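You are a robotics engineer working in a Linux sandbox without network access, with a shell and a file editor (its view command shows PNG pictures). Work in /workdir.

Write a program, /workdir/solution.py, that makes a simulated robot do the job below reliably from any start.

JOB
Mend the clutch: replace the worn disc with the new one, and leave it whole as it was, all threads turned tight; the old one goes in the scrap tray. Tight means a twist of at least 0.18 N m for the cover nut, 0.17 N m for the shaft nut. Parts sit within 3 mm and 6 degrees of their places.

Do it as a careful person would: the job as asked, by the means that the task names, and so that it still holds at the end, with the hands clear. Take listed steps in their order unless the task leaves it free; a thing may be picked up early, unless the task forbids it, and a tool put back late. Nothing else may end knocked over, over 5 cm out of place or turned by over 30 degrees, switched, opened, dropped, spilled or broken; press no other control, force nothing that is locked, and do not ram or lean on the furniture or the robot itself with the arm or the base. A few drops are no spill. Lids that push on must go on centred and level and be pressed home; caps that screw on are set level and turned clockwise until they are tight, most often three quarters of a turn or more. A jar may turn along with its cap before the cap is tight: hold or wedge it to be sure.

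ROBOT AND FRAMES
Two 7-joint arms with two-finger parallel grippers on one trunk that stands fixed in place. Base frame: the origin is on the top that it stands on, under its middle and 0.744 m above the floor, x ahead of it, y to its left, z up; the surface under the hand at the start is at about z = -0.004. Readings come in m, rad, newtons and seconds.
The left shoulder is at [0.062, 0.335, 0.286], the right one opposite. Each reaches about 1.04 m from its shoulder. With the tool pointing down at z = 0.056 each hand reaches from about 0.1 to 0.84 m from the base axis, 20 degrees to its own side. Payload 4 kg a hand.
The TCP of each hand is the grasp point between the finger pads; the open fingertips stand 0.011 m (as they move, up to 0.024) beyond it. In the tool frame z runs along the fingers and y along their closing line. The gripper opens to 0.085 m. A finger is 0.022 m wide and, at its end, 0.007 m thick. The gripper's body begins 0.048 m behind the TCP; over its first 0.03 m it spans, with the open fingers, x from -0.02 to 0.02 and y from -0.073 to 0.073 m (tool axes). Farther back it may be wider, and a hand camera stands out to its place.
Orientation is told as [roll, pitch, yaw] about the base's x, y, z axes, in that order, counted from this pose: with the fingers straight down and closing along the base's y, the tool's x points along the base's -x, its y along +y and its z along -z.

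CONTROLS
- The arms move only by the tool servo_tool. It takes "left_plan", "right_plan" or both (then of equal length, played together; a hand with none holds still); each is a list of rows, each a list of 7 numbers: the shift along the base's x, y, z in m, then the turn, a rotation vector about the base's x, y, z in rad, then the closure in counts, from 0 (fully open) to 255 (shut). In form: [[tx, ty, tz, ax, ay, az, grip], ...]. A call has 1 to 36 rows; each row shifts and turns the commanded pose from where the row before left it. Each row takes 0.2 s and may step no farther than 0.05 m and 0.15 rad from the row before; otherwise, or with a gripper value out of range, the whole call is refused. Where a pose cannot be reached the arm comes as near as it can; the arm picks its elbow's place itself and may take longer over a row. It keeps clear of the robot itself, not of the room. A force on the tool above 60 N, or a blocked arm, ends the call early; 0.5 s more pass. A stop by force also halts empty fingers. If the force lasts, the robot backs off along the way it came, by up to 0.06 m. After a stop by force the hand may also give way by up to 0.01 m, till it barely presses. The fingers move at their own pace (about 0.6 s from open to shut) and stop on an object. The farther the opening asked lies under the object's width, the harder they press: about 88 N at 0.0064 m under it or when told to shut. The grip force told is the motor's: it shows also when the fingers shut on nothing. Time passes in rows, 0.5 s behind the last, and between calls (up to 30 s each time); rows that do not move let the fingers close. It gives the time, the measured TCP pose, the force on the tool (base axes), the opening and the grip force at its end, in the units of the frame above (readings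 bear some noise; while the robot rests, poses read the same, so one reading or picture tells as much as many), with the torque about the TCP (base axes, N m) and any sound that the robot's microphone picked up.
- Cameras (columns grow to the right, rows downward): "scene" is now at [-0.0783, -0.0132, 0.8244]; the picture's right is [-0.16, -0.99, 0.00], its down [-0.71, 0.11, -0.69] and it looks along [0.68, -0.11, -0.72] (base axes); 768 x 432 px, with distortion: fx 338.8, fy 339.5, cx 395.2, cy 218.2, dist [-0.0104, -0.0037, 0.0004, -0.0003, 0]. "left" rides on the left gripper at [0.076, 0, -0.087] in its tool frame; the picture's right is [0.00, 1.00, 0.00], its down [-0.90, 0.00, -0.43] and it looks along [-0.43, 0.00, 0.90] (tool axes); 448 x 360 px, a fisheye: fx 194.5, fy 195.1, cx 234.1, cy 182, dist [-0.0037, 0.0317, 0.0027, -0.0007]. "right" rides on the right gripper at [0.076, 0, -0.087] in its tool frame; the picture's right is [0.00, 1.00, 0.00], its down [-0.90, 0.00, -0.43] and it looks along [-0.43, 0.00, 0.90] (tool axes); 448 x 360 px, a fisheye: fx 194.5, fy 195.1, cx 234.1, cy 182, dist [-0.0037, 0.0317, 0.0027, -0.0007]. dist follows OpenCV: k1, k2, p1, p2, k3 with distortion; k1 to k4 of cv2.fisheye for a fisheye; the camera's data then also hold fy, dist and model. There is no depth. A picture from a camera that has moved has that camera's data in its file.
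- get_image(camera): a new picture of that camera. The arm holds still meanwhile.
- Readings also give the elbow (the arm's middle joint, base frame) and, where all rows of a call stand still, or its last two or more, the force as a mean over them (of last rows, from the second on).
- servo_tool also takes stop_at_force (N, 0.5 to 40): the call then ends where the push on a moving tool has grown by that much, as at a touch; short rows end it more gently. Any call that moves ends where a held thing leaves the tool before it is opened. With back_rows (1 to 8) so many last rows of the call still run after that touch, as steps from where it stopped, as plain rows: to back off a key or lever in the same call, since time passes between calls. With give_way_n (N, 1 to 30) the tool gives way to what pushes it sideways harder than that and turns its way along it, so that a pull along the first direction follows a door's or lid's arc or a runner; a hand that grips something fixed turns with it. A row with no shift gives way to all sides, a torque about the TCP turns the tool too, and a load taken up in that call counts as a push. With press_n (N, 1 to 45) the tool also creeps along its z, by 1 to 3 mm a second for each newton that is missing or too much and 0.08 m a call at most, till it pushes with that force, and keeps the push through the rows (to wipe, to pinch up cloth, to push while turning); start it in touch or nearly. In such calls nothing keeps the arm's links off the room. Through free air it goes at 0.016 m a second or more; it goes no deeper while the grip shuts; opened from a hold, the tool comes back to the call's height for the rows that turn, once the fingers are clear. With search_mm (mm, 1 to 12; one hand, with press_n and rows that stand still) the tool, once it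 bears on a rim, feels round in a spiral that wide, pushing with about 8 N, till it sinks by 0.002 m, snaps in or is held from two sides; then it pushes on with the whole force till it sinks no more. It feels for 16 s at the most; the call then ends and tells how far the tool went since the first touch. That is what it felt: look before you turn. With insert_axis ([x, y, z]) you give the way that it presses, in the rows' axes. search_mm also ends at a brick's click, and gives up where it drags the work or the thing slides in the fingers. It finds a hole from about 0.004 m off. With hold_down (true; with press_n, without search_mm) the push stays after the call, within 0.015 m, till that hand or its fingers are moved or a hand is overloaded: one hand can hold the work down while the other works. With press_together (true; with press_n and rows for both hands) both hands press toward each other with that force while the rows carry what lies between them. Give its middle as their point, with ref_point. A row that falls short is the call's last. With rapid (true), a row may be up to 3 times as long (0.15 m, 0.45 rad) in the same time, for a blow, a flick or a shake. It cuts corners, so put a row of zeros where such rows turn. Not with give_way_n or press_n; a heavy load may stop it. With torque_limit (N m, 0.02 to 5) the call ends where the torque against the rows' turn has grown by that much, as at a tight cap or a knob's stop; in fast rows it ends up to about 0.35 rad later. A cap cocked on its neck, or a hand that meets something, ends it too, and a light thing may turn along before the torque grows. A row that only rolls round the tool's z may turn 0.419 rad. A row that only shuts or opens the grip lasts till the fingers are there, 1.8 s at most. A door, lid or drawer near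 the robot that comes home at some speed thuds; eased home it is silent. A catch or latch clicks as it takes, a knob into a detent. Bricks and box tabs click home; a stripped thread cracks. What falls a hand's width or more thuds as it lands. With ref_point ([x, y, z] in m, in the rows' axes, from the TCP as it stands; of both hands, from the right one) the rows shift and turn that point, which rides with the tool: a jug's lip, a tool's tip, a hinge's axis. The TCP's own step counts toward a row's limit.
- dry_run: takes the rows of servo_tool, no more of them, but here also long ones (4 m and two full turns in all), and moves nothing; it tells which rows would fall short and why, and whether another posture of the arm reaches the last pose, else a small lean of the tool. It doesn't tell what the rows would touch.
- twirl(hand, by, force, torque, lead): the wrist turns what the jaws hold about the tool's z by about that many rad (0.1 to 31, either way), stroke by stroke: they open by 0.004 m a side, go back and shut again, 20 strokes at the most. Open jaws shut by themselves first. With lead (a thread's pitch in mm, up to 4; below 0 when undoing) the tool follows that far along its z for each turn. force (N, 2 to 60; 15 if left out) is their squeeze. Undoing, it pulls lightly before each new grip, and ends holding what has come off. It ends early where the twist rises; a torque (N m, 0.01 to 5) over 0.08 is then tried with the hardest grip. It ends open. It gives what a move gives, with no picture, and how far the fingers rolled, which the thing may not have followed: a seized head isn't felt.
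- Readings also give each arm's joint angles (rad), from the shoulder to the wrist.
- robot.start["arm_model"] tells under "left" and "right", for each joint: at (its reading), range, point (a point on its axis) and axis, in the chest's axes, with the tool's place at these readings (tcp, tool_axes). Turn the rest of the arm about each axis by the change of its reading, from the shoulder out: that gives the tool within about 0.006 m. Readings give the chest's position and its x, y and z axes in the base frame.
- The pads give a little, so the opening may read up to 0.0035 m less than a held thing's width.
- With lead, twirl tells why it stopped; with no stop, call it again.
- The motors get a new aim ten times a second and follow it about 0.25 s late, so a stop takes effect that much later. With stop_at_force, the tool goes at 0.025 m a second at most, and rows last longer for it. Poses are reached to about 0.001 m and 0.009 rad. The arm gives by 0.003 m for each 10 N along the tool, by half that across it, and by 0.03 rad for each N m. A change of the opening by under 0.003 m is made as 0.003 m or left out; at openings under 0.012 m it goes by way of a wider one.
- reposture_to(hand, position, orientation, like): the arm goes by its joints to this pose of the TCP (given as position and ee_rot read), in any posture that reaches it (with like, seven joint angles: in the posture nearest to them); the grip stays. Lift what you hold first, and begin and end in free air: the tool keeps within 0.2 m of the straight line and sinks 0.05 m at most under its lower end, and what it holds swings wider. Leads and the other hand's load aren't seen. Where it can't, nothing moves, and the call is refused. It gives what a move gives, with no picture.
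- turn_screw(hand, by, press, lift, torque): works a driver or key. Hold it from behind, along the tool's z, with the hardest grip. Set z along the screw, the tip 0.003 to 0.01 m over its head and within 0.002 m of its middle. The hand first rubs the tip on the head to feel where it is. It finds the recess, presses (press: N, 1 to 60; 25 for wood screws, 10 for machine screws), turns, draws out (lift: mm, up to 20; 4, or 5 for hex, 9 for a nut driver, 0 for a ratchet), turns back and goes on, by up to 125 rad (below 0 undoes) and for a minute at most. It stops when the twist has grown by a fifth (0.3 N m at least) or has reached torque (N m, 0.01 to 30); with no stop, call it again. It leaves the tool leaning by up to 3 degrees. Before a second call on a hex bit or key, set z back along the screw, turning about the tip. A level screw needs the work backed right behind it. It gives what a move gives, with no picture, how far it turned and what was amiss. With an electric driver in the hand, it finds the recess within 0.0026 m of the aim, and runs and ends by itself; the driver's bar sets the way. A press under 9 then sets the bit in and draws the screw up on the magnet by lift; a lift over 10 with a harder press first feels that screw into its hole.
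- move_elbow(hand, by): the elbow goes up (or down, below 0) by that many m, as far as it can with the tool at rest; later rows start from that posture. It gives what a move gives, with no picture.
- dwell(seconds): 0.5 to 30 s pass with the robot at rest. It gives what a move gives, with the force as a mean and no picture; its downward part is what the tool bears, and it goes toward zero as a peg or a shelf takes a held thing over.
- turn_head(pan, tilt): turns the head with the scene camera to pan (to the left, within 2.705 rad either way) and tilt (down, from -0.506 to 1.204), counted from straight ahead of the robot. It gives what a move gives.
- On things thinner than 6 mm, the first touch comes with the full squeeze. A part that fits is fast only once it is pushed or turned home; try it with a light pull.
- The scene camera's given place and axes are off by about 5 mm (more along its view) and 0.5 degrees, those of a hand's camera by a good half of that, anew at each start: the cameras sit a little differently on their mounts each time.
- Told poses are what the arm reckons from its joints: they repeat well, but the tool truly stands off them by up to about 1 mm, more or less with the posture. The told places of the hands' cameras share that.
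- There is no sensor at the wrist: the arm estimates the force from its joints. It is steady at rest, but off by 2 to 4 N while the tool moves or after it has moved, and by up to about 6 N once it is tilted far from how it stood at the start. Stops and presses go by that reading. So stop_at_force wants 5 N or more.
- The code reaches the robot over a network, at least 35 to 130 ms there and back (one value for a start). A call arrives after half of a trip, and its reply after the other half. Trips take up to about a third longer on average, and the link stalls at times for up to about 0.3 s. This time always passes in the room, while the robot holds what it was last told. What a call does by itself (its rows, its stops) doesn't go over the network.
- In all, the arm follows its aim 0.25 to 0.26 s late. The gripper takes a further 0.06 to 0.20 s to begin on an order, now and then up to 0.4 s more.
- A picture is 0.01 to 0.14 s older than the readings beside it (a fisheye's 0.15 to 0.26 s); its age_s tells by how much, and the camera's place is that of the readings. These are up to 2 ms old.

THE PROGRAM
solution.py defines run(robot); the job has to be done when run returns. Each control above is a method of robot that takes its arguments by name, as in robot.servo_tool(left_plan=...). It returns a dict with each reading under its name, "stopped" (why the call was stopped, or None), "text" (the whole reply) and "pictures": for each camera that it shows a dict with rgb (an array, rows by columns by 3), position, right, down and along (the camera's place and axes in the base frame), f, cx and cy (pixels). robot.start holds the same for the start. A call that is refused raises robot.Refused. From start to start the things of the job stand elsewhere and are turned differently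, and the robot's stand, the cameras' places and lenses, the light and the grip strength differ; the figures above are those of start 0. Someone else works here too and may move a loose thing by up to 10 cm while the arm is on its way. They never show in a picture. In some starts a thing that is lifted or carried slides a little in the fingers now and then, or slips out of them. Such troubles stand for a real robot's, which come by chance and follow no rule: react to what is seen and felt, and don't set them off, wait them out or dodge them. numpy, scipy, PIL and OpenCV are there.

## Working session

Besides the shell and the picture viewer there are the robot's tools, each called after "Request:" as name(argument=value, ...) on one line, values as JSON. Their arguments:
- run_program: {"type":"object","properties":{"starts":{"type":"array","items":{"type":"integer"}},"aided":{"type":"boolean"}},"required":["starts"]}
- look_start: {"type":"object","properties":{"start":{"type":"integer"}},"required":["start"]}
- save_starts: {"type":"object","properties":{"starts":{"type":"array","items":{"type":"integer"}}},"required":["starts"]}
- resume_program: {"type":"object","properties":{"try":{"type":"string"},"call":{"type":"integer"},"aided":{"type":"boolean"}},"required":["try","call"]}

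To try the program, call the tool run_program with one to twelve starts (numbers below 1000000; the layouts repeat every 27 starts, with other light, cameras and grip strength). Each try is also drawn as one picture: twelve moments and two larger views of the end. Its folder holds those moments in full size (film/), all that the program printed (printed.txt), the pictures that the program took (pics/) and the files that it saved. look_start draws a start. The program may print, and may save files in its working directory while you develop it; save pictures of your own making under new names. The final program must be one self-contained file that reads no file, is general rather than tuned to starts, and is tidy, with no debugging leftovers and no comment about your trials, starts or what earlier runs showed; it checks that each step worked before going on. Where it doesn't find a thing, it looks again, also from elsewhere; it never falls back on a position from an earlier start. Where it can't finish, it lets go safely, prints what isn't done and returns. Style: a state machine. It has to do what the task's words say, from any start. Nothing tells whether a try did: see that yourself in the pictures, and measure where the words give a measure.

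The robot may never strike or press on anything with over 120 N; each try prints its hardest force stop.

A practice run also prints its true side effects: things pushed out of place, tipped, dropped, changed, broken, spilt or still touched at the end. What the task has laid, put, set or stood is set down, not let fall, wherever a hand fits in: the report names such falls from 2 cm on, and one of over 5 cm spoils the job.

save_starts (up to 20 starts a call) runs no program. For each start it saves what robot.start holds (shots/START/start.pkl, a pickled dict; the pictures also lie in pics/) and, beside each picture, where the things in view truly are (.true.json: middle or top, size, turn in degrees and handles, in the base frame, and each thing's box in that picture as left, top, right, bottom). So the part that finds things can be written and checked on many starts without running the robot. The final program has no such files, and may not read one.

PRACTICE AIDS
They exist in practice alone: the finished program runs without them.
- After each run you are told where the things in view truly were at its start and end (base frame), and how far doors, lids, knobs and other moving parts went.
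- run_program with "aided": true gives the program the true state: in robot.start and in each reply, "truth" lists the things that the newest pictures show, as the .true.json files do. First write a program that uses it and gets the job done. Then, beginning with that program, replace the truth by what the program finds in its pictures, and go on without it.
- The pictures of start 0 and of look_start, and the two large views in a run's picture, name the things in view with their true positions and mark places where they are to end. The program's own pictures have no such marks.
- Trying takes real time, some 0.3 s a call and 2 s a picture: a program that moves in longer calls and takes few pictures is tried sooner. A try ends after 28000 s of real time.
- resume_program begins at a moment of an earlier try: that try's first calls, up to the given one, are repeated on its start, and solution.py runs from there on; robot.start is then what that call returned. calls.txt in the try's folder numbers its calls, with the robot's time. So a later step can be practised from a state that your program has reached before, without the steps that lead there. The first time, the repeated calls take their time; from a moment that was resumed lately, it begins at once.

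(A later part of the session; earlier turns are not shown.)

Request:
run_program(starts=[0,7,1], aided=true)

```text
start 0: the program crashed; ended at 225 s after 125 calls; force stops 0; side effects: clutch knob is still touched; picture: runs/014_start0/film.png
truly, at the start (base frame, m): new disc middle [0.768, -0.04, 0.006], turned -172.0 degrees; clutch cover middle [0.646, -0.316, 0.064], turned 88.0 degrees; belt pulley middle [0.646, -0.316, 0.106], turned 88.0 degrees; cover nut middle [0.643, -0.39, 0.057], turned -117.0 degrees; cover nut middle [0.649, -0.242, 0.057], turned -55.0 degrees; shaft nut middle [0.646, -0.316, 0.123], turned 55.0 degrees; leaflet middle [0.519, 0.059, 0.135], turned -92.0 degrees; leaflet middle [0.43, -0.377, 0.135], turned 88.0 degrees; felt washer middle [0.282, 0.136, 0.015], turned -92.0 degrees; tension nut middle [0.26, -0.372, 0.013], turned -92.0 degrees; tension nut middle [0.262, -0.316, 0.013], turned -92.0 degrees; felt washer middle [0.284, 0.194, 0.015], turned -92.0 degrees; tension nut middle [0.265, -0.259, 0.013], turned -92.0 degrees; eyelet bar middle [0.296, -0.062, 0.005], turned -92.0 degrees; tension disc middle [0.224, 0.138, 0.014], turned -92.0 degrees; felt washer middle [0.286, 0.252, 0.015], turned -92.0 degrees
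truly, at the end (base frame, m): new disc middle [0.768, -0.04, 0.006], turned -172.0 degrees; clutch cover middle [0.646, -0.316, 0.064], turned 88.0 degrees; belt pulley middle [0.646, -0.316, 0.106], turned 88.0 degrees; cover nut middle [0.643, -0.39, 0.057], turned -117.0 degrees; cover nut middle [0.649, -0.242, 0.057], turned -55.0 degrees; shaft nut middle [0.647, -0.317, 0.135], turned 55.0 degrees; scrap tray top [0.769, 0.137, 0.0], turned 82.0 degrees; leaflet middle [0.43, -0.377, 0.135], turned 88.0 degrees; leaflet middle [0.519, 0.059, 0.135], turned -92.0 degrees; tension nut middle [0.262, -0.316, 0.013], turned -92.0 degrees; tension nut middle [0.265, -0.259, 0.013], turned -92.0 degrees; tension nut middle [0.26, -0.372, 0.013], turned -92.0 degrees; leaflet middle [0.411, 0.544, 0.135], turned 88.0 degrees
Traceback (most recent call last):
  File "solution.py", line 1324, in run
    try: J.run()
         ~~~~~^^
  File "solution.py", line 646, in run
    state = state()
  File "solution.py", line 1299, in g
    r = f(self)
  File "solution.py", line 781, in take_off
    self.take_hold(part, arm, part.tilt)
    ~~~~~~~~~~~~~~^^^^^^^^^^^^^^^^^^^^^^
  File "solution.py", line 1086, in take_hold
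    self.marked = self.seen_in_hand(self.look(arm))
                  ~~~~~~~~~~~~~~~~~^^^^^^^^^^^^^^^^
  File "solution.py", line 1310, in g
    r = f(*a, **k); _w('  ..', name, fmt(r, a)); return r
  File "solution.py", line 1092, in seen_in_hand
    return arm.axes.T @ (view.fit_circles(arm.tcp + arm.axes @ self.offset, self.part.circles, 0.008) - arm.tcp)
                                                                            ^^^^^^^^^^^^^^^^^
  File "solution.py", line 584, in circles
    return [(self.width / 2, self.height), (self.bore, self.height)] + [(self.skirt, SKIRT)] * (self.skirt > 0)
                                                                       ~~~~~~~~~~~~~~~~~~~~~~^~~~~~~~~~~~~~~~~~
TypeError: can't multiply sequence by non-int of type 'numpy.bool'

start 7: the program crashed; ended at 252 s after 140 calls; force stops 0; side effects: clutch knob is still touched; picture: runs/014_start7/film.png
truly, at the start (base frame, m): new disc middle [0.059, -0.202, 0.009], turned 127.0 degrees; clutch cover middle [0.303, 0.179, 0.071], turned -96.0 degrees; belt pulley middle [0.303, 0.179, 0.117], turned -96.0 degrees; cover nut middle [0.311, 0.259, 0.065], turned -84.0 degrees; cover nut middle [0.295, 0.1, 0.064], turned -96.0 degrees; shaft nut middle [0.303, 0.179, 0.135], turned -96.0 degrees; scrap tray top [0.201, -0.021, 0.002], turned -80.0 degrees; leaflet middle [0.522, 0.227, 0.137], turned -96.0 degrees; leaflet middle [0.406, -0.203, 0.137], turned 84.0 degrees; scrap tray middle [0.201, -0.021, 0.009], turned -80.0 degrees
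truly, at the end (base frame, m): new disc middle [0.059, -0.202, 0.009], turned 127.0 degrees; clutch cover middle [0.303, 0.179, 0.071], turned -96.0 degrees; belt pulley middle [0.303, 0.179, 0.117], turned -96.0 degrees; cover nut middle [0.311, 0.259, 0.065], turned -84.0 degrees; cover nut middle [0.295, 0.1, 0.064], turned -96.0 degrees; shaft nut middle [0.303, 0.179, 0.149], turned -122.0 degrees; scrap tray top [0.201, -0.021, 0.002], turned -80.0 degrees; leaflet middle [0.522, 0.227, 0.137], turned -96.0 degrees; scrap tray middle [0.201, -0.021, 0.009], turned -80.0 degrees; leaflet middle [0.406, -0.203, 0.137], turned 84.0 degrees; leaflet middle [0.484, -0.694, 0.137], turned -96.0 degrees; thread reel middle [0.138, -0.648, 0.007], turned -96.0 degrees
Traceback (most recent call last):
  File "solution.py", line 1324, in run
    try: J.run()
         ~~~~~^^
  File "solution.py", line 646, in run
    state = state()
  File "solution.py", line 1299, in g
    r = f(self)
  File "solution.py", line 781, in take_off
    self.take_hold(part, arm, part.tilt)
    ~~~~~~~~~~~~~~^^^^^^^^^^^^^^^^^^^^^^
  File "solution.py", line 1086, in take_hold
    self.marked = self.seen_in_hand(self.look(arm))
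                  ~~~~~~~~~~~~~~~~~^^^^^^^^^^^^^^^^
  File "solution.py", line 1310, in g
    r = f(*a, **k); _w('  ..', name, fmt(r, a)); return r
  File "solution.py", line 1092, in seen_in_hand
    return arm.axes.T @ (view.fit_circles(arm.tcp + arm.axes @ self.offset, self.part.circles, 0.008) - arm.tcp)
                                                                            ^^^^^^^^^^^^^^^^^
  File "solution.py", line 584, in circles
    return [(self.width / 2, self.height), (self.bore, self.height)] + [(self.skirt, SKIRT)] * (self.skirt > 0)
                                                                       ~~~~~~~~~~~~~~~~~~~~~~^~~~~~~~~~~~~~~~~~
TypeError: can't multiply sequence by non-int of type 'numpy.bool'

start 1: the program crashed; ended at 221 s after 118 calls; force stops 0; side effects: clutch knob is still touched; picture: runs/014_start1/film.png
truly, at the start (base frame, m): clutch cover middle [0.703, -0.328, 0.06], turned 95.0 degrees; belt pulley middle [0.703, -0.328, 0.103], turned 95.0 degrees; cover nut middle [0.71, -0.402, 0.053], turned 95.0 degrees; cover nut middle [0.696, -0.254, 0.055], turned -33.0 degrees; shaft nut middle [0.703, -0.328, 0.12], turned 95.0 degrees; leaflet middle [0.527, 0.027, 0.131], turned -85.0 degrees; leaflet middle [0.497, -0.418, 0.131], turned 95.0 degrees; tension nut middle [0.324, -0.316, 0.009], turned -85.0 degrees; tension nut middle [0.33, -0.379, 0.009], turned -85.0 degrees; tension nut middle [0.336, -0.442, 0.009], turned -85.0 degrees; beehive spring middle [0.261, -0.322, 0.01], turned -85.0 degrees; felt washer middle [0.287, 0.065, 0.012], turned -85.0 degrees; felt washer middle [0.281, 0.129, 0.012], turned -85.0 degrees; beehive spring middle [0.267, -0.385, 0.01], turned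 -85.0 degrees; spring board middle [0.267, -0.385, -0.003], turned -85.0 degrees; eyelet bar middle [0.322, -0.124, 0.001], turned -85.0 degrees
truly, at the end (base frame, m): new disc middle [0.744, 0.169, 0.002], turned -175.0 degrees; clutch cover middle [0.703, -0.328, 0.06], turned 95.0 degrees; belt pulley middle [0.703, -0.328, 0.103], turned 95.0 degrees; cover nut middle [0.71, -0.402, 0.053], turned 95.0 degrees; cover nut middle [0.696, -0.254, 0.055], turned -33.0 degrees; shaft nut middle [0.703, -0.329, 0.13], turned 125.0 degrees; scrap tray top [0.827, -0.071, -0.004], turned 144.0 degrees; leaflet middle [0.497, -0.418, 0.131], turned 95.0 degrees; scrap tray middle [0.827, -0.071, 0.003], turned 144.0 degrees; leaflet middle [0.28, 0.927, 0.131], turned -85.0 degrees; tension nut middle [0.33, -0.379, 0.009], turned -85.0 degrees; tension nut middle [0.324, -0.316, 0.009], turned -85.0 degrees; leaflet middle [0.527, 0.027, 0.131], turned -85.0 degrees; tension nut middle [0.336, -0.442, 0.009], turned -85.0 degrees; leaflet middle [0.355, 0.492, 0.131], turned 95.0 degrees
Traceback (most recent call last):
  File "solution.py", line 1324, in run
    try: J.run()
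         ~~~~~^^
  File "solution.py", line 646, in run
    state = state()
  File "solution.py", line 1299, in g
    r = f(self)
  File "solution.py", line 781, in take_off
    self.take_hold(part, arm, part.tilt)
    ~~~~~~~~~~~~~~^^^^^^^^^^^^^^^^^^^^^^
  File "solution.py", line 1086, in take_hold
    self.marked = self.seen_in_hand(self.look(arm))
                  ~~~~~~~~~~~~~~~~~^^^^^^^^^^^^^^^^
  File "solution.py", line 1310, in g
    r = f(*a, **k); _w('  ..', name, fmt(r, a)); return r
  File "solution.py", line 1092, in seen_in_hand
    return arm.axes.T @ (view.fit_circles(arm.tcp + arm.axes @ self.offset, self.part.circles, 0.008) - arm.tcp)
                                                                            ^^^^^^^^^^^^^^^^^
  File "solution.py", line 584, in circles
    return [(self.width / 2, self.height), (self.bore, self.height)] + [(self.skirt, SKIRT)] * (self.skirt > 0)
                                                                       ~~~~~~~~~~~~~~~~~~~~~~^~~~~~~~~~~~~~~~~~
TypeError: can't multiply sequence by non-int of type 'numpy.bool'
```

```bash
cd /workdir && cut -c1-260 runs/014_start0/log.txt | head -170
```

```text
== survey  t=0 call 0
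  #1 1 l n1 d[0.0 0.0 0.0] r0.00 > p[453.4 77.5 365.8] F[0.0, 0.0, 0.1] Tz-0.03 w85.1 g0 q7 2.5 e[0.21 0.28 0.68]   {"left joints allow a turn about the tool's z of": [0.698, -5.934]}
  #2 2 l n2 d[0.0 0.0 54.2] r0.00 > p[453.3 77.3 419.8] F[0.8, -0.9, -0.3] Tz0.00 w85.1 g0 q7 2.5 e[0.21 0.27 0.67]   {"left joints allow a turn about the tool's z of": [0.698, -5.934]}
  #3 10 l n1 d[0.0 0.0 0.0] r0.00 > p[214.1 726.3 419.8] F[0.7, -0.8, 1.0] Tz0.10 w85.1 g0 q7 0.0 e[0.06 0.35 0.71]   
  #4 10 r n1 d[0.0 0.0 0.0] r0.00 > p[412.7 -353.1 384.7] F[0.1, 0.0, -0.2] Tz-0.02 w85.1 g0 q7 2.6 e[ 0.16 -0.53  0.64]   {"right joints allow a turn about the tool's z of": [6.283, -0.873]}
  #5 11 r n1 d[0.0 0.0 35.3] r0.00 > p[413.0 -353.5 420.9] F[3.8, -2.0, -1.2] Tz0.08 w85.1 g0 q7 2.6 e[ 0.16 -0.52  0.65]   {"right joints allow a turn about the tool's z of": [6.283, -0.698]}
  #6 20 r n1 d[0.0 0.0 0.0] r0.00 > p[213.6 -726.1 419.6] F[2.4, -2.2, -1.0] Tz0.03 w85.1 g0 q7 0.0 e[ 0.06 -0.35  0.71]   
  #8 pic 1 scene
  #10 pic 2 scene
  #11 26 l n11 d[205.9 -306.3 0.0] r-0.96 > p[420.0 419.9 420.3] F[-0.4, -0.1, -0.9] Tz-0.10 w85.1 g0 q7 0.3 e[-0.02  0.25  0.69]   {"left joints allow a turn about the tool's z of": [4.189, -4.363]}
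  #12 26 l n1 d[0.0 0.0 -39.8] r-0.00 > p[420.2 420.6 380.6] F[-0.8, -0.2, -0.9] Tz0.10 w85.1 g0 q7 0.3 e[-0.02  0.26  0.69]   {"left joints allow a turn about the tool's z of": [4.363, -4.363]}
  #13 27 l n1 d[0.0 0.0 0.0] r0.00 > p[420.3 420.2 380.3] F[-0.7, 0.0, -0.9] Tz0.08 w85.1 g0 q7 0.3 e[-0.02  0.26  0.69]   {"left joints allow a turn about the tool's z of": [4.363, -4.363]}
  #14 pic 3 left
  #15 29 l n8 d[280.0 30.0 0.0] r-0.05 > p[700.4 450.2 379.7] F[-0.7, -1.2, -1.1] Tz0.20 w85.1 g0 q7 -0.2 e[0.23 0.43 0.66]   {"left joints allow a turn about the tool's z of": [3.665, -3.142]}
  #16 30 l n1 d[0.0 0.0 0.0] r0.00 > p[699.6 450.5 379.5] F[-0.9, -0.7, -1.2] Tz0.18 w85.1 g0 q7 -0.2 e[0.23 0.43 0.66]   {"left joints allow a turn about the tool's z of": [3.665, -3.142]}
  #17 pic 4 left
  #18 33 l n9 d[20.0 -330.0 0.0] r-0.49 > p[719.6 121.3 380.3] F[-1.4, -0.7, -0.5] Tz0.12 w85.1 g0 q7 -0.2 e[0.3  0.33 0.63]   {"left joints allow a turn about the tool's z of": [3.491, -3.142]}
  #19 35 l n1 d[0.0 0.0 0.0] r0.00 > p[719.8 120.2 380.5] F[-1.5, -0.7, -0.4] Tz0.11 w85.1 g0 q7 -0.2 e[0.3  0.33 0.63]   {"left joints allow a turn about the tool's z of": [3.491, -3.142]}
  #20 pic 5 left
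  #21 37 l n7 d[-240.0 -20.0 0.0] r-0.20 > p[480.0 100.1 380.7] F[-0.3, -1.5, -1.3] Tz-0.10 w85.1 g0 q7 -0.1 e[0.08 0.34 0.71]   {"left joints allow a turn about the tool's z of": [4.014, -2.967]}
  #22 38 l n1 d[0.0 0.0 0.0] r0.00 > p[479.9 100.2 380.3] F[-0.3, -1.4, -1.5] Tz0.01 w85.1 g0 q7 -0.0 e[0.08 0.34 0.71]   {"left joints allow a turn about the tool's z of": [4.014, -2.967]}
  #23 pic 6 left
  #24 39 l n6 d[-210.0 30.0 0.0] r-0.27 > p[269.8 129.9 380.9] F[0.3, -0.8, 0.2] Tz0.04 w85.1 g0 q7 0.6 e[-0.15  0.31  0.65]   {"left joints allow a turn about the tool's z of": [4.538, -2.618]}
  #25 40 l n1 d[0.0 0.0 0.0] r0.00 > p[270.0 129.9 379.9] F[0.2, -0.8, -0.3] Tz0.07 w85.1 g0 q7 0.6 e[-0.15  0.32  0.65]   {"left joints allow a turn about the tool's z of": [4.538, -2.618]}
  #26 pic 7 left
  #27 41 l n1 d[0.0 0.0 40.0] r-0.00 > p[270.0 130.1 420.1] F[0.0, 0.6, -1.3] Tz0.06 w85.1 g0 q7 0.6 e[-0.15  0.31  0.65]   {"left joints allow a turn about the tool's z of": [4.363, -2.793]}
  #28 46 l n21 d[-55.8 596.5 0.0] r1.98 > p[215.0 726.3 420.8] F[0.7, 0.4, -0.2] Tz0.10 w85.1 g0 q7 0.0 e[0.06 0.35 0.71]   {"left joints allow a turn about the tool's z of": [2.967, -2.967]}
  #29 49 r n11 d[206.4 306.1 0.0] r0.96 > p[420.2 -420.0 420.1] F[3.2, -1.6, 0.4] Tz0.15 w85.1 g0 q7 0.2 e[-0.02 -0.26  0.69]   {"right joints allow a turn about the tool's z of": [4.363, -3.142]}
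  #30 50 r n1 d[0.0 0.0 -39.6] r0.00 > p[421.4 -420.5 380.3] F[1.9, 0.4, 2.4] Tz-0.01 w85.1 g0 q7 0.3 e[-0.02 -0.26  0.69]   {"right joints allow a turn about the tool's z of": [4.363, -4.363]}
  #31 51 r n1 d[0.0 0.0 0.0] r0.00 > p[421.2 -420.6 380.6] F[1.8, 0.1, 2.4] Tz0.02 w85.1 g0 q7 0.3 e[-0.02 -0.26  0.69]   {"right joints allow a turn about the tool's z of": [4.363, -4.363]}
  #32 pic 8 right
  #33 53 r n8 d[280.0 -30.0 0.0] r0.05 > p[700.7 -449.9 380.4] F[1.9, -2.0, 0.4] Tz0.29 w85.1 g0 q7 -0.2 e[ 0.23 -0.43  0.66]   {"right joints allow a turn about the tool's z of": [3.142, -3.665]}
  #34 54 r n1 d[0.0 0.0 0.0] r0.00 > p[700.2 -450.5 380.7] F[0.9, -1.0, 0.8] Tz0.27 w85.1 g0 q7 -0.2 e[ 0.23 -0.43  0.66]   {"right joints allow a turn about the tool's z of": [3.142, -3.665]}
  #35 pic 9 right
  #36 56 r n9 d[20.0 330.0 0.0] r0.49 > p[720.3 -120.1 380.9] F[2.1, -2.2, -0.8] Tz0.20 w85.1 g0 q7 -0.2 e[ 0.3  -0.33  0.63]   {"right joints allow a turn about the tool's z of": [3.142, -3.491]}
  #37 57 r n1 d[0.0 0.0 0.0] r0.00 > p[720.2 -120.2 380.5] F[2.4, -2.0, -1.8] Tz0.23 w85.1 g0 q7 -0.2 e[ 0.3  -0.33  0.63]   {"right joints allow a turn about the tool's z of": [3.142, -3.491]}
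  #38 pic 10 right
  #39 59 r n7 d[-240.0 20.0 0.0] r0.20 > p[479.6 -100.4 380.3] F[2.8, -1.9, -0.7] Tz0.38 w85.1 g0 q7 -0.0 e[ 0.08 -0.34  0.71]   {"right joints allow a turn about the tool's z of": [2.967, -4.014]}
  #40 60 r n1 d[0.0 0.0 0.0] r0.00 > p[480.5 -100.6 380.4] F[3.0, -1.7, -0.4] Tz0.28 w85.1 g0 q7 -0.0 e[ 0.08 -0.34  0.71]   {"right joints allow a turn about the tool's z of": [2.967, -4.014]}
  #41 pic 11 right
  #42 62 r n6 d[-210.0 -30.0 0.0] r0.27 > p[270.6 -130.0 380.7] F[3.7, -3.3, -0.2] Tz0.43 w85.1 g0 q7 0.6 e[-0.15 -0.32  0.65]   {"right joints allow a turn about the tool's z of": [2.618, -4.538]}
  #43 62 r n1 d[0.0 0.0 0.0] r0.00 > p[270.6 -129.9 380.8] F[2.9, -0.2, -1.7] Tz0.21 w85.1 g0 q7 0.6 e[-0.15 -0.32  0.65]   {"right joints allow a turn about the tool's z of": [2.618, -4.538]}
  #44 pic 12 right
  #45 63 r n1 d[0.0 0.0 40.0] r-0.00 > p[270.5 -130.3 420.2] F[2.1, -2.4, -0.8] Tz0.18 w85.1 g0 q7 0.6 e[-0.15 -0.31  0.65]   {"right joints allow a turn about the tool's z of": [2.793, -4.363]}
  #46 69 r n21 d[-55.8 -596.5 0.0] r-1.98 > p[215.7 -726.4 421.1] F[1.4, -1.0, 1.1] Tz0.08 w85.1 g0 q7 0.0 e[ 0.07 -0.35  0.71]   {"right joints allow a turn about the tool's z of": [2.967, -2.967]}
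  .. match_rings [650.0 -300.0 0.0] 1.13
  .. match_rings [770.0 -35.0 0.0] 1.20
  .. match_rings [770.0 140.0 0.0] 1.00
  .. fit_tray (array([0.77393923, 0.13930541, 0.        ]), np.float64(0.15200000000000002))
  found [650.0 -300.0 0.0] [770.0 -35.0 0.0] [770.0 140.0 0.0] 0.15200000000000002
== measure  t=69 call 46
  #47 72 r n1 d[0.0 0.0 0.0] r0.00 > p[214.5 -726.4 420.9] F[1.5, -1.6, -0.7] Tz0.06 w85.1 g0 q7 0.0 e[ 0.07 -0.35  0.71]   {"right joints allow a turn about the tool's z of": [2.967, -2.967]}
  #48 77 r n19 d[428.0 426.0 0.0] r1.26 > p[642.3 -301.1 420.2] F[2.7, -2.9, -2.3] Tz0.18 w85.1 g0 q7 -0.1 e[ 0.19 -0.36  0.68]   {"right joints allow a turn about the tool's z of": [3.142, -3.665]}
  #49 79 r n6 d[0.0 0.0 -215.7] r0.00 > p[642.8 -301.0 204.5] F[2.5, -0.3, 0.9] Tz0.06 w85.1 g0 q7 -0.2 e[ 0.25 -0.36  0.66]   {"right joints allow a turn about the tool's z of": [4.014, -4.014]}
  #50 80 r n1 d[0.0 0.0 0.0] r0.00 > p[642.5 -300.2 204.4] F[3.1, -1.0, 0.5] Tz0.02 w85.1 g0 q7 -0.2 e[ 0.25 -0.36  0.66]   {"right joints allow a turn about the tool's z of": [4.014, -4.014]}
  #51 pic 13 right
  #52 81 r n1 d[0.0 0.0 0.7] r0.00 > p[642.4 -300.5 205.2] F[4.4, -1.7, 0.1] Tz0.10 w85.1 g0 q7 -0.2 e[ 0.25 -0.36  0.66]   {"right joints allow a turn about the tool's z of": [4.014, -4.014]}
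  #53 83 r n4 d[3.6 70.3 0.0] r-0.00 > p[646.6 -230.3 205.6] F[0.9, -0.4, 0.7] Tz0.00 w85.1 g0 q7 -0.2 e[ 0.35 -0.3   0.59]   {"right joints allow a turn about the tool's z of": [3.316, -3.665]}
  #54 84 r n1 d[0.0 0.0 0.0] r0.00 > p[646.7 -230.2 204.7] F[0.2, -2.1, 0.7] Tz0.09 w85.1 g0 q7 -0.2 e[ 0.35 -0.3   0.59]   {"right joints allow a turn about the tool's z of": [3.316, -3.665]}
  #55 pic 14 right
  #56 85 r n4 d[8.3 -139.8 0.0] r0.00 > p[654.3 -370.2 205.0] F[1.0, -0.5, 0.4] Tz0.32 w85.1 g0 q7 0.1 e[ 0.35 -0.37  0.59]   {"right joints allow a turn about the tool's z of": [3.491, -3.316]}
  #57 86 r n1 d[0.0 0.0 0.0] r0.00 > p[654.4 -370.0 205.1] F[2.1, -1.1, 0.6] Tz0.28 w85.1 g0 q7 0.1 e[ 0.35 -0.37  0.59]   {"right joints allow a turn about the tool's z of": [3.491, -3.316]}
  #58 pic 15 right
  #59 90 r n17 d[-4.2 69.9 0.0] r2.10 > p[650.9 -300.6 204.7] F[0.7, -0.6, -2.0] Tz-0.02 w85.1 g0 q7 1.9 e[ 0.36 -0.4   0.58]   {"right joints allow a turn about the tool's z of": [5.585, -1.396]}
  #60 91 r n1 d[0.0 0.0 0.0] r0.00 > p[650.9 -300.6 204.9] F[0.9, -0.6, -1.7] Tz-0.03 w85.1 g0 q7 1.9 e[ 0.36 -0.4   0.58]   {"right joints allow a turn about the tool's z of": [5.585, -1.396]}
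  #61 pic 16 right
  #62 98 r n33 d[0.0 0.0 0.0] r-4.20 > p[650.9 -300.5 204.7] F[1.3, -1.8, -0.3] Tz0.08 w85.1 g0 q7 -1.9 e[ 0.35 -0.27  0.59]   {"right joints allow a turn about the tool's z of": [1.396, -5.585]}
  #63 99 r n1 d[0.0 0.0 0.0] r0.00 > p[650.9 -300.5 204.6] F[0.7, -1.1, -0.3] Tz0.15 w85.1 g0 q7 -1.9 e[ 0.35 -0.27  0.59]   {"right joints allow a turn about the tool's z of": [1.396, -5.585]}
  #64 pic 17 right
  .. match_rings [649.0 -311.0 0.0] 0.70
  .. adjust [645.8 -315.0 130.8] 0.08
  .. adjust [645.9 -315.0 130.6 648.9 -241.2 66.5 643.2 -388.7 66.0] 0.10
  .. adjust [645.9 -315.0 130.8 648.9 -241.2 66.6 643.2 -388.7 66.1] 0.12
  #65 101 r n1 d[0.0 0.0 0.0] r0.00 > p[650.9 -300.5 204.7] F[0.7, -1.0, -0.3] Tz0.15 w41.1 g0 q7 -1.9 e[ 0.35 -0.27  0.59]   {"right joints allow a turn about the tool's z of": [1.396, -5.585]}
  #66 105 r n17 d[-4.1 -15.0 0.0] r2.10 > p[647.5 -315.8 205.4] F[0.7, -2.3, 0.9] Tz0.22 w41.1 g0 q7 -0.0 e[ 0.34 -0.34  0.6 ]   {"right joints allow a turn about the tool's z of": [3.491, -3.491]}
  #67 106 r n1 d[0.0 0.0 -34.8] r-0.00 > p[646.8 -315.9 170.1] F[0.8, -1.3, -0.6] Tz0.14 w41.1 g0 q7 -0.0 e[ 0.35 -0.34  0.59]   {"right joints allow a turn about the tool's z of": [3.491, -3.491]}
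  #68 109 r n8 d[0.0 0.0 -39.8] r0.00 stop_a=7.0> p[647.2 -315.8 136.2] F[0.7, 0.0, -0.3] Tz0.05 w41.1 g0 q7 -0.0 e[ 0.36 -0.34  0.58]  stopped in row 8 (right hand): the force on the tool changed by as much as was asked; the commanded pose now l {"right joint
  #69 109 r n1 d[0.0 0.0 4.0] r0.00 > p[647.3 -315.7 140.4] F[0.9, -2.8, -1.6] Tz-0.01 w41.1 g0 q7 -0.0 e[ 0.36 -0.34  0.58]   {"right joints allow a turn about the tool's z of": [3.665, -3.491]}
  .. plan ('cover', 'right', 0.0, '[705.9 -495.0 -4.3]')
  .. plan ('pulley', 'right', 0.0, '[705.9 -135.0 -4.3]')
  .. plan ('shaft nut', 'right', 0.0, '[625.9 -635.0 -4.3]')
  .. plan ('spacer', 'right', 0.0, '[685.9 -635.0 -4.3]')
  .. plan ('cover nut', 'right', 0.0, '[745.9 -195.0 -4.3]')
  .. plan ('cover nut', 'right', 0.0, '[565.9 -675.0 -4.3]')
  .. plan ('spring', 'right', 0.47, '[825.9 -395.0 -4.3]')
  size 0.922 [645.9 -315.0 -4.3] [-4.2 3.3 0.9 -3.0 -1.7 -4.1] [('shaft nut', '[645.9 -315.0]', '[625.9 -635.0]'), ('pulley', '[645.9 -315.0]', '[705.9 -135.0]'), ('spacer', '[645.9 -315.0]', '[685.9 -635.0]'), ('cover nut', '[648.9 -241.2]', '[745.9 -195.0]')
== take_off shaft nut t=109 call 69
  #70 111 r n1 d[0.0 0.0 0.0] r0.00 > p[647.2 -315.7 140.1] F[0.9, -2.8, -1.4] Tz-0.03 w41.1 g0 q7 -0.0 e[ 0.36 -0.34  0.58] T[646.0 -316.0 116.0] y55.0 t0  {"right joints allow a turn about the tool's z of": [3.665, -3.491]}
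  #71 112 r n1 d[0.0 0.0 0.9] r0.00 stop_a=7.0> p[647.3 -315.6 141.2] F[0.9, -1.7, -1.0] Tz0.01 w41.1 g0 q7 -0.0 e[ 0.36 -0.34  0.58] T[646.0 -316.0 116.0] y55.0 t0  {"right joints allow a turn about the tool's z of": [3.665, -3.491]}
  #72 113 r n1 d[0.0 0.0 0.0] r0.00 > p[647.3 -315.6 141.2] F[1.1, -1.8, -1.1] Tz0.00 w41.1 g0 q7 -0.0 e[ 0.36 -0.34  0.58] T[646.0 -316.0 116.0] y55.0 t0  {"right joints allow a turn about the tool's z of": [3.665, -3.491]}
  #73 114 r n4 d[0.0 0.0 0.0] r-1.57 > p[647.1 -315.5 141.2] F[1.0, 0.3, 0.0] Tz0.15 w41.1 g0 q7 -1.0 e[ 0.38 -0.17  0.51] T[646.0 -316.0 116.0] y55.0 t0  {"right joints allow a turn about the tool's z of": [2.094, -5.061]}
  #74 115 r n1 d[0.0 0.0 0.0] r-0.03 > p[647.1 -315.9 141.0] F[1.1, -0.3, -0.4] Tz0.16 w41.1 g0 q7 -1.0 e[ 0.38 -0.17  0.51] T[646.0 -316.0 116.0] y55.0 t0  {"right joints allow a turn about the tool's z of": [2.094, -5.061]}
  #75 116 r n1 d[0.0 0.0 0.0] r0.00 > p[646.1 -316.0 141.1] F[-1.9, 1.2, 0.0] Tz0.12 w29.3 g68 q7 -1.0 e[ 0.38 -0.17  0.51] T[646.0 -316.0 116.0] y55.0 t0  {"right joints allow a turn about the tool's z of": [2.094, -5.061]}
  #76 117 r n1 d[0.0 0.0 0.0] r0.00 > p[647.0 -316.1 140.8] F[1.9, -0.3, -0.5] Tz0.23 w39.6 g0 q7 -1.0 e[ 0.38 -0.17  0.51] T[646.0 -316.0 116.0] y55.0 t0  {"right joints allow a turn about the tool's z of": [2.094, -5.061]}
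  #77 120 r n4 d[0.0 0.0 0.0] r1.57 > p[646.8 -315.6 140.9] F[0.4, -1.7, -1.3] Tz0.12 w40.0 g0 q7 -0.0 e[ 0.36 -0.34  0.58] T[646.0 -316.0 116.0] y55.0 t0  {"right joints allow a turn about the tool's z of": [3.491, -3.665]}
  #78 120 r n1 d[0.2 0.0 0.0] r-0.00 > p[646.8 -315.5 141.0] F[0.5, -1.6, -1.3] Tz0.12 w40.0 g0 q7 -0.0 e[ 0.36 -0.34  0.58] T[646.0 -316.0 116.0] y55.0 t0  {"right joints allow a turn about the tool's z of": [3.491, -3.665]}
  #79 122 r n1 d[0.0 0.0 0.0] r0.00 > p[646.8 -315.1 140.1] F[1.4, -0.4, -0.9] Tz0.04 w29.3 g68 q7 -0.0 e[ 0.36 -0.34  0.58] T[646.0 -316.0 116.0] y55.0 t0  {"right joints allow a turn about the tool's z of": [3.491, -3.665]}
  .. centre_on [646.1 -315.1 141.1] from [645.9 -315.0 141.1]
  .. roll_range [-2.9  2.9]
  #80 125 r n8 d[-0.0 0.0 0.6] r2.90 > p[644.5 -314.8 140.7] F[-3.5, -0.2, 1.3] Tz-0.04 w29.3 g67 q7 2.4 e[ 0.38 -0.48  0.51] T[646.0 -316.0 116.0] y-138.0 t0  {"right joints allow a turn about the tool's z of": [6.283, -0.698]}
  #81 126 r n1 d[0.0 0.0 2.0] r-0.00 > p[644.5 -314.8 140.8] F[-2.8, -0.9, -1.7] Tz0.02 w29.3 g68 q7 2.4 e[ 0.38 -0.48  0.51] T[646.0 -316.0 116.0] y-138.0 t0  {"right joints allow a turn about the tool's z of": [6.283, -0.698]}
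  #82 126 r n1 d[0.0 0.0 -3.0] r0.00 > p[644.5 -314.8 140.8] F[-3.5, -1.1, 1.3] Tz0.00 w29.3 g67 q7 2.4 e[ 0.38 -0.48  0.51] T[646.0 -316.0 116.0] y-138.0 t0  {"right joints allow a turn about the tool's z of": [6.283, -0.698]}
  #83 128 r n1 d[0.0 0.0 0.0] r0.00 > p[644.5 -314.9 140.9] F[0.9, -0.4, 0.2] Tz-0.02 w38.5 g0 q7 2.4 e[ 0.38 -0.48  0.51] T[646.0 -316.0 116.0] y-138.0 t0  {"right joints allow a turn about the tool's z of": [6.283, -0.698]}
  #84 133 r n15 d[0.0 0.0 0.0] r-5.80 > p[646.7 -315.2 139.8] F[0.5, -1.4, -1.5] Tz0.02 w38.5 g0 q7 -2.4 e[ 0.37 -0.17  0.52] T[646.0 -316.0 116.0] y-138.0 t0  {"right joints allow a turn about the tool's z of": [0.873, -6.283]}
  #85 134 r n1 d[0.0 -0.1 1.0] r0.00 > p[646.9 -315.1 141.2] F[-0.1, -1.4, -1.2] Tz0.16 w38.5 g0 q7 -2.4 e[ 0.37 -0.17  0.52] T[646.0 -316.0 116.0] y-138.0 t0  {"right joints allow a turn about the tool's z of": [0.873, -6.283]}
  #86 135 r n1 d[0.0 0.0 0.0] r0.00 > p[647.1 -315.2 141.5] F[2.3, -0.6, -0.5] Tz0.04 w29.3 g68 q7 -2.4 e[ 0.37 -0.17  0.52] T[646.0 -316.0 116.0] y-138.0 t0  {"right joints allow a turn about the tool's z of": [0.873, -6.283]}
  #87 141 r n15 d[0.0 -0.0 1.2] r5.80 > p[646.8 -315.4 142.9] F[0.5, 0.5, -1.1] Tz0.05 w29.3 g68 q7 2.3 e[ 0.39 -0.5   0.47] T[646.0 -316.0 117.0] y-165.0 t0  {"right joints allow a turn about the tool's z of": [6.283, -0.873]}
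  #88 142 r n1 d[0.0 0.0 3.0] r-0.00 > p[646.8 -315.4 142.9] F[2.6, -0.5, -7.1] Tz0.01 w29.3 g68 q7 2.3 e[ 0.39 -0.5   0.48] T[646.0 -316.0 117.0] y-165.0 t0  {"right joints allow a turn about the tool's z of": [6.283, -0.698]}
  #89 142 r n1 d[0.0 0.0 -3.0] r0.00 > p[646.8 -315.4 142.9] F[0.6, -1.1, -2.1] Tz-0.01 w29.3 g68 q7 2.3 e[ 0.39 -0.5   0.48] T[646.0 -316.0 117.0] y-165.0 t0  {"right joints allow a turn about the tool's z of": [6.283, -0.873]}
  #90 143 r n1 d[0.0 0.0 0.0] r0.00 > p[646.9 -315.4 143.2] F[2.6, -1.7, -0.7] Tz0.00 w38.7 g0 q7 2.3 e[ 0.39 -0.5   0.48] T[646.0 -316.0 117.0] y-165.0 t0  {"right joints allow a turn about the tool's z of": [6.283, -0.873]}
  #91 150 r n15 d[0.0 0.0 0.0] r-5.80 > p[646.8 -316.5 143.7] F[1.4, -1.1, -0.2] Tz-0.11 w38.7 g0 q7 -2.3 e[ 0.38 -0.16  0.5 ] T[646.0 -316.0 117.0] y-165.0 t0  {"right joints allow a turn about the tool's z of": [0.873, -6.283]}
  #92 151 r n1 d[0.0 0.0 -0.0] r0.00 > p[646.8 -315.8 143.7] F[0.0, -0.7, -1.1] Tz-0.06 w38.7 g0 q7 -2.3 e[ 0.38 -0.16  0.5 ] T[646.0 -316.0 117.0] y-165.0 t0  {"right joints allow a turn about the tool's z of": [0.873, -6.283]}
  #93 152 r n1 d[0.0 0.0 0.0] r0.00 > p[646.7 -315.4 143.9] F[0.0, -1.6, -0.8] Tz-0.06 w29.7 g77 q7 -2.3 e[ 0.38 -0.16  0.5 ] T[646.0 -316.0 117.0] y-165.0 t0  {"right joints allow a turn about the tool's z of": [0.873, -6.283]}
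  #94 158 r n15 d[0.0 -0.0 1.2] r5.80 > p[646.4 -315.3 144.9] F[-3.8, 1.0, -1.3] Tz-0.05 w29.7 g76 q7 2.4 e[ 0.39 -0.49  0.5 ] T[646.0 -316.0 119.0] y167.0 t0  {"right joints allow a turn about the tool's z of": [6.283, -0.698]}
  #95 158 r n1 d[0.0 0.0 3.9] r-0.00 > p[646.4 -315.3 144.9] F[1.3, 1.1, -9.2] Tz-0.01 w29.7 g76 q7 2.4 e[ 0.39 -0.49  0.5 ] T[646.0 -316.0 119.0] y167.0 t0  {"right joints allow a turn about the tool's z of": [6.283, -0.698]}
  #96 159 r n1 d[0.0 0.0 -3.0] r-0.00 > p[646.4 -315.3 144.9] F[-2.4, 0.7, -5.7] Tz0.01 w29.7 g76 q7 2.4 e[ 0.39 -0.49  0.5 ] T[646.0 -316.0 119.0] y167.0 t0  {"right joints allow a turn about the tool's z of": [6.283, -0.698]}
  #97 161 r n1 d[0.0 0.0 0.0] r0.00 > p[646.5 -315.3 145.0] F[1.6, 1.3, -0.5] Tz-0.07 w39.2 g0 q7 2.4 e[ 0.39 -0.49  0.5 ] T[646.0 -316.0 119.0] y167.0 t0  {"right joints allow a turn about the tool's z of": [6.283, -0.698]}
  #98 167 r n15 d[0.0 0.0 0.0] r-5.80 > p[647.8 -315.0 146.3] F[2.5, -1.9, -0.5] Tz0.01 w39.2 g0 q7 -2.3 e[ 0.38 -0.17  0.51] T[646.0 -316.0 119.0] y167.0 t0  {"right joints allow a turn about the tool's z of": [0.873, -6.283]}
  #99 168 r n1 d[0.0 0.0 -0.9] r0.00 > p[647.6 -316.0 144.8] F[1.3, 0.0, -0.2] Tz0.00 w39.2 g0 q7 -2.3 e[ 0.38 -0.17  0.51] T[646.0 -316.0 119.0] y167.0 t0  {"right joints allow a turn about the tool's z of": [0.873, -6.283]}
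  #100 169 r n1 d[0.0 0.0 0.0] r0.00 > p[647.1 -315.2 145.1] F[1.5, 0.7, 0.8] Tz-0.01 w29.3 g66 q7 -2.3 e[ 0.38 -0.17  0.51] T[646.0 -316.0 119.0] y167.0 t0  {"right joints allow a turn about the tool's z of": [0.873, -6.283]}
  #101 174 r n15 d[0.0 -0.0 1.2] r5.80 > p[647.0 -315.3 146.5] F[-1.5, 0.5, -4.4] Tz0.11 w29.3 g67 q7 2.4 e[ 0.39 -0.49  0.5 ] T[646.0 -316.0 120.0] y139.0 t0  {"right joints allow a turn about the tool's z of": [6.283, -0.698]}
  #102 175 r n1 d[0.0 0.0 4.3] r-0.00 > p[647.0 -315.4 146.5] F[1.2, 0.5, -11.9] Tz0.10 w29.3 g66 q7 2.4 e[ 0.39 -0.49  0.5 ] T[646.0 -316.0 120.0] y139.0 t0  {"right joints allow a turn about the tool's z of": [6.283, -0.698]}
  #103 176 r n1 d[0.0 0.0 -3.0] r-0.00 > p[647.0 -315.4 146.5] F[-0.5, -0.1, -7.6] Tz0.11 w29.3 g67 q7 2.4 e[ 0.39 -0.49  0.5 ] T[646.0 -316.0 120.0] y139.0 t0  {"right joints allow a turn about the tool's z of": [6.283, -0.698]}
  #104 178 r n1 d[0.0 0.0 0.0] r0.00 > p[647.1 -315.4 146.6] F[-0.1, -0.5, -3.1] Tz0.09 w38.7 g0 q7 2.4 e[ 0.39 -0.49  0.5 ] T[646.0 -316.0 120.0] y139.0 t0  {"right joints allow a turn about the tool's z of": [6.283, -0.698]}
  #105 183 r n15 d[0.0 0.0 0.0] r-5.80 > p[647.4 -315.3 147.2] F[2.0, -1.3, -0.7] Tz0.22 w38.7 g0 q7 -2.3 e[ 0.38 -0.15  0.49] T[646.0 -316.0 120.0] y139.0 t0  {"right joints allow a turn about the tool's z of": [0.873, -6.283]}
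  #106 184 r n1 d[0.0 0.0 -1.3] r0.00 > p[647.3 -315.7 146.1] F[2.1, -1.5, -0.9] Tz0.15 w38.7 g0 q7 -2.3 e[ 0.38 -0.15  0.49] T[646.0 -316.0 120.0] y139.0 t0  {"right joints allow a turn about the tool's z of": [0.873, -6.283]}
  #107 185 r n1 d[0.0 0.0 0.0] r0.00 > p[647.2 -315.5 146.0] F[1.8, -1.3, 0.1] Tz0.18 w29.3 g67 q7 -2.3 e[ 0.38 -0.15  0.49] T[646.0 -316.0 120.0] y139.0 t0  {"right joints allow a turn about the tool's z of": [0.873, -6.283]}
  #108 191 r n15 d[0.0 -0.0 1.2] r5.80 > p[646.9 -315.1 147.2] F[-2.0, -0.2, -1.7] Tz0.18 w29.3 g68 q7 2.4 e[ 0.38 -0.48  0.52] T[646.0 -316.0 121.0] y111.0 t0  {"right joints allow a turn about the tool's z of": [6.283, -0.698]}
  #109 192 r n1 d[0.0 0.0 3.9] r-0.00 > p[646.9 -315.1 147.2] F[1.2, -0.3, -9.5] Tz0.20 w29.3 g68 q7 2.4 e[ 0.38 -0.48  0.52] T[646.0 -316.0 121.0] y110.0 t0  {"right joints allow a turn about the tool's z of": [6.283, -0.698]}
  #110 192 r n1 d[0.0 0.0 -3.0] r0.00 > p[646.9 -315.1 147.2] F[-0.1, -0.8, -5.2] Tz0.21 w29.3 g68 q7 2.4 e[ 0.38 -0.48  0.52] T[646.0 -316.0 121.0] y110.0 t0  {"right joints allow a turn about the tool's z of": [6.283, -0.698]}
  #111 194 r n1 d[0.0 0.0 0.0] r0.00 > p[646.9 -315.1 147.4] F[1.6, 0.0, -0.4] Tz0.24 w38.7 g0 q7 2.4 e[ 0.38 -0.48  0.52] T[646.0 -316.0 121.0] y110.0 t0  {"right joints allow a turn about the tool's z of": [6.283, -0.698]}
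  #112 200 r n15 d[0.0 0.0 0.0] r-5.80 > p[647.5 -315.3 148.5] F[1.3, -1.9, -0.1] Tz0.09 w38.7 g0 q7 -2.4 e[ 0.37 -0.18  0.52] T[646.0 -316.0 121.0] y110.0 t0  {"right joints allow a turn about the tool's z of": [0.698, -6.283]}
  #113 201 r n1 d[0.0 0.0 -0.9] r0.00 > p[647.7 -315.6 147.4] F[2.1, -2.5, 0.4] Tz0.25 w38.7 g0 q7 -2.4 e[ 0.37 -0.18  0.52] T[646.0 -316.0 121.0] y110.0 t0  {"right joints allow a turn about the tool's z of": [0.698, -6.283]}
  #114 202 r n1 d[0.0 0.0 0.0] r0.00 > p[647.5 -315.3 147.4] F[0.8, -0.1, -0.1] Tz0.24 w29.3 g68 q7 -2.4 e[ 0.37 -0.18  0.52] T[646.0 -316.0 121.0] y110.0 t0  {"right joints allow a turn about the tool's z of": [0.698, -6.283]}
  #115 207 r n15 d[0.0 -0.0 1.2] r5.80 > p[647.1 -315.4 148.6] F[-1.6, -3.3, -2.9] Tz0.24 w29.3 g68 q7 2.4 e[ 0.39 -0.49  0.5 ] T[646.0 -316.0 122.0] y83.0 t0  {"right joints allow a turn about the tool's z of": [6.283, -0.698]}
  #116 208 r n1 d[0.0 0.0 4.1] r-0.00 > p[647.1 -315.4 148.7] F[0.3, -3.0, -11.4] Tz0.28 w29.3 g69 q7 2.4 e[ 0.39 -0.49  0.5 ] T[646.0 -316.0 122.0] y83.0 t0  {"right joints allow a turn about the tool's z of": [6.283, -0.698]}
  #117 209 r n1 d[0.0 0.0 -3.0] r0.00 > p[647.1 -315.4 148.6] F[-1.6, -3.4, -7.4] Tz0.26 w29.3 g68 q7 2.4 e[ 0.39 -0.49  0.5 ] T[646.0 -316.0 122.0] y83.0 t0  {"right joints allow a turn about the tool's z of": [6.283, -0.698]}
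  #118 210 r n1 d[0.0 0.0 0.0] r0.00 > p[647.2 -315.4 148.9] F[-0.2, -2.9, -0.4] Tz0.24 w38.7 g0 q7 2.4 e[ 0.39 -0.49  0.5 ] T[646.0 -316.0 122.0] y83.0 t0  {"right joints allow a turn about the tool's z of": [6.283, -0.698]}
  #119 216 r n15 d[0.0 0.0 0.0] r-5.80 > p[646.9 -315.2 149.9] F[0.1, -0.7, 1.4] Tz0.22 w38.7 g0 q7 -2.3 e[ 0.38 -0.15  0.5 ] T[646.0 -316.0 122.0] y83.0 t0  {"right joints allow a turn about the tool's z of": [0.873, -6.283]}
  #120 216 r n1 d[0.0 0.0 -1.1] r0.00 > p[646.7 -315.6 149.7] F[-0.8, -0.8, 1.1] Tz0.16 w38.7 g0 q7 -2.3 e[ 0.38 -0.15  0.5 ] T[646.0 -316.0 122.0] y83.0 t0  {"right joints allow a turn about the tool's z of": [0.873, -6.283]}
  #121 218 r n1 d[0.0 0.0 0.0] r0.00 > p[646.6 -315.4 149.9] F[-1.8, -0.4, 2.7] Tz0.23 w29.7 g67 q7 -2.3 e[ 0.38 -0.15  0.5 ] T[646.0 -316.0 122.0] y83.0 t0  {"right joints allow a turn about the tool's z of": [0.873, -6.283]}
  #122 223 r n15 d[0.0 -0.0 1.2] r5.80 > p[646.8 -315.4 151.1] F[-2.0, -0.5, -0.5] Tz0.01 w29.7 g67 q7 2.4 e[ 0.39 -0.49  0.49] T[646.0 -316.0 123.0] y55.0 t0  {"right joints allow a turn about the tool's z of": [6.283, -0.698]}
  #123 224 r n1 d[0.0 0.0 5.5] r-0.00 > p[647.1 -315.5 155.6] F[3.3, -0.5, -0.4] Tz-0.05 w29.7 g68 q7 2.4 e[ 0.39 -0.49  0.5 ] T[647.0 -316.0 127.0] y55.0 t0  {"right joints allow a turn about the tool's z of": [6.283, -0.698]}
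  #124 225 r n1 d[0.0 0.0 0.0] r0.00 > p[646.9 -315.9 156.1] F[2.6, -1.2, -0.1] Tz0.17 w29.7 g68 q7 2.4 e[ 0.39 -0.49  0.5 ] T[647.0 -317.0 128.0] y55.0 t0  {"right joints allow a turn about the tool's z of": [6.283, -0.698]}
  #125 pic 18 right
Traceback (most recent call last):
  File "solution.py", line 1324, in run
    try: J.run()
         ~~~~~^^
  File "solution.py", line 646, in run
    state = state()
  File "solution.py", line 1299, in g
    r = f(self)
  File "solution.py", line 781, in take_off
    self.take_hold(part, arm, part.tilt)
    ~~~~~~~~~~~~~~^^^^^^^^^^^^^^^^^^^^^^
  File "solution.py", line 1086, in take_hold
    self.marked = self.seen_in_hand(self.look(arm))
                  ~~~~~~~~~~~~~~~~~^^^^^^^^^^^^^^^^
  File "solution.py", line 1310, in g
    r = f(*a, **k); _w('  ..', name, fmt(r, a)); return r
  File "solution.py", line 1092, in seen_in_hand
    return arm.axes.T @ (view.fit_circles(arm.tcp + arm.axes @ self.offset, self.part.circles, 0.008) - arm.tcp)
                                                                            ^^^^^^^^^^^^^^^^^
  File "solution.py", line 584, in circles
    return [(self.width / 2, self.height), (self.bore, self.height)] + [(self.skirt, SKIRT)] * (self.skirt > 0)
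                                                                       ~~~~~~~~~~~~~~~~~~~~~~^~~~~~~~~~~~~~~~~~
TypeError: can't multiply sequence by non-int of type 'numpy.bool'
```

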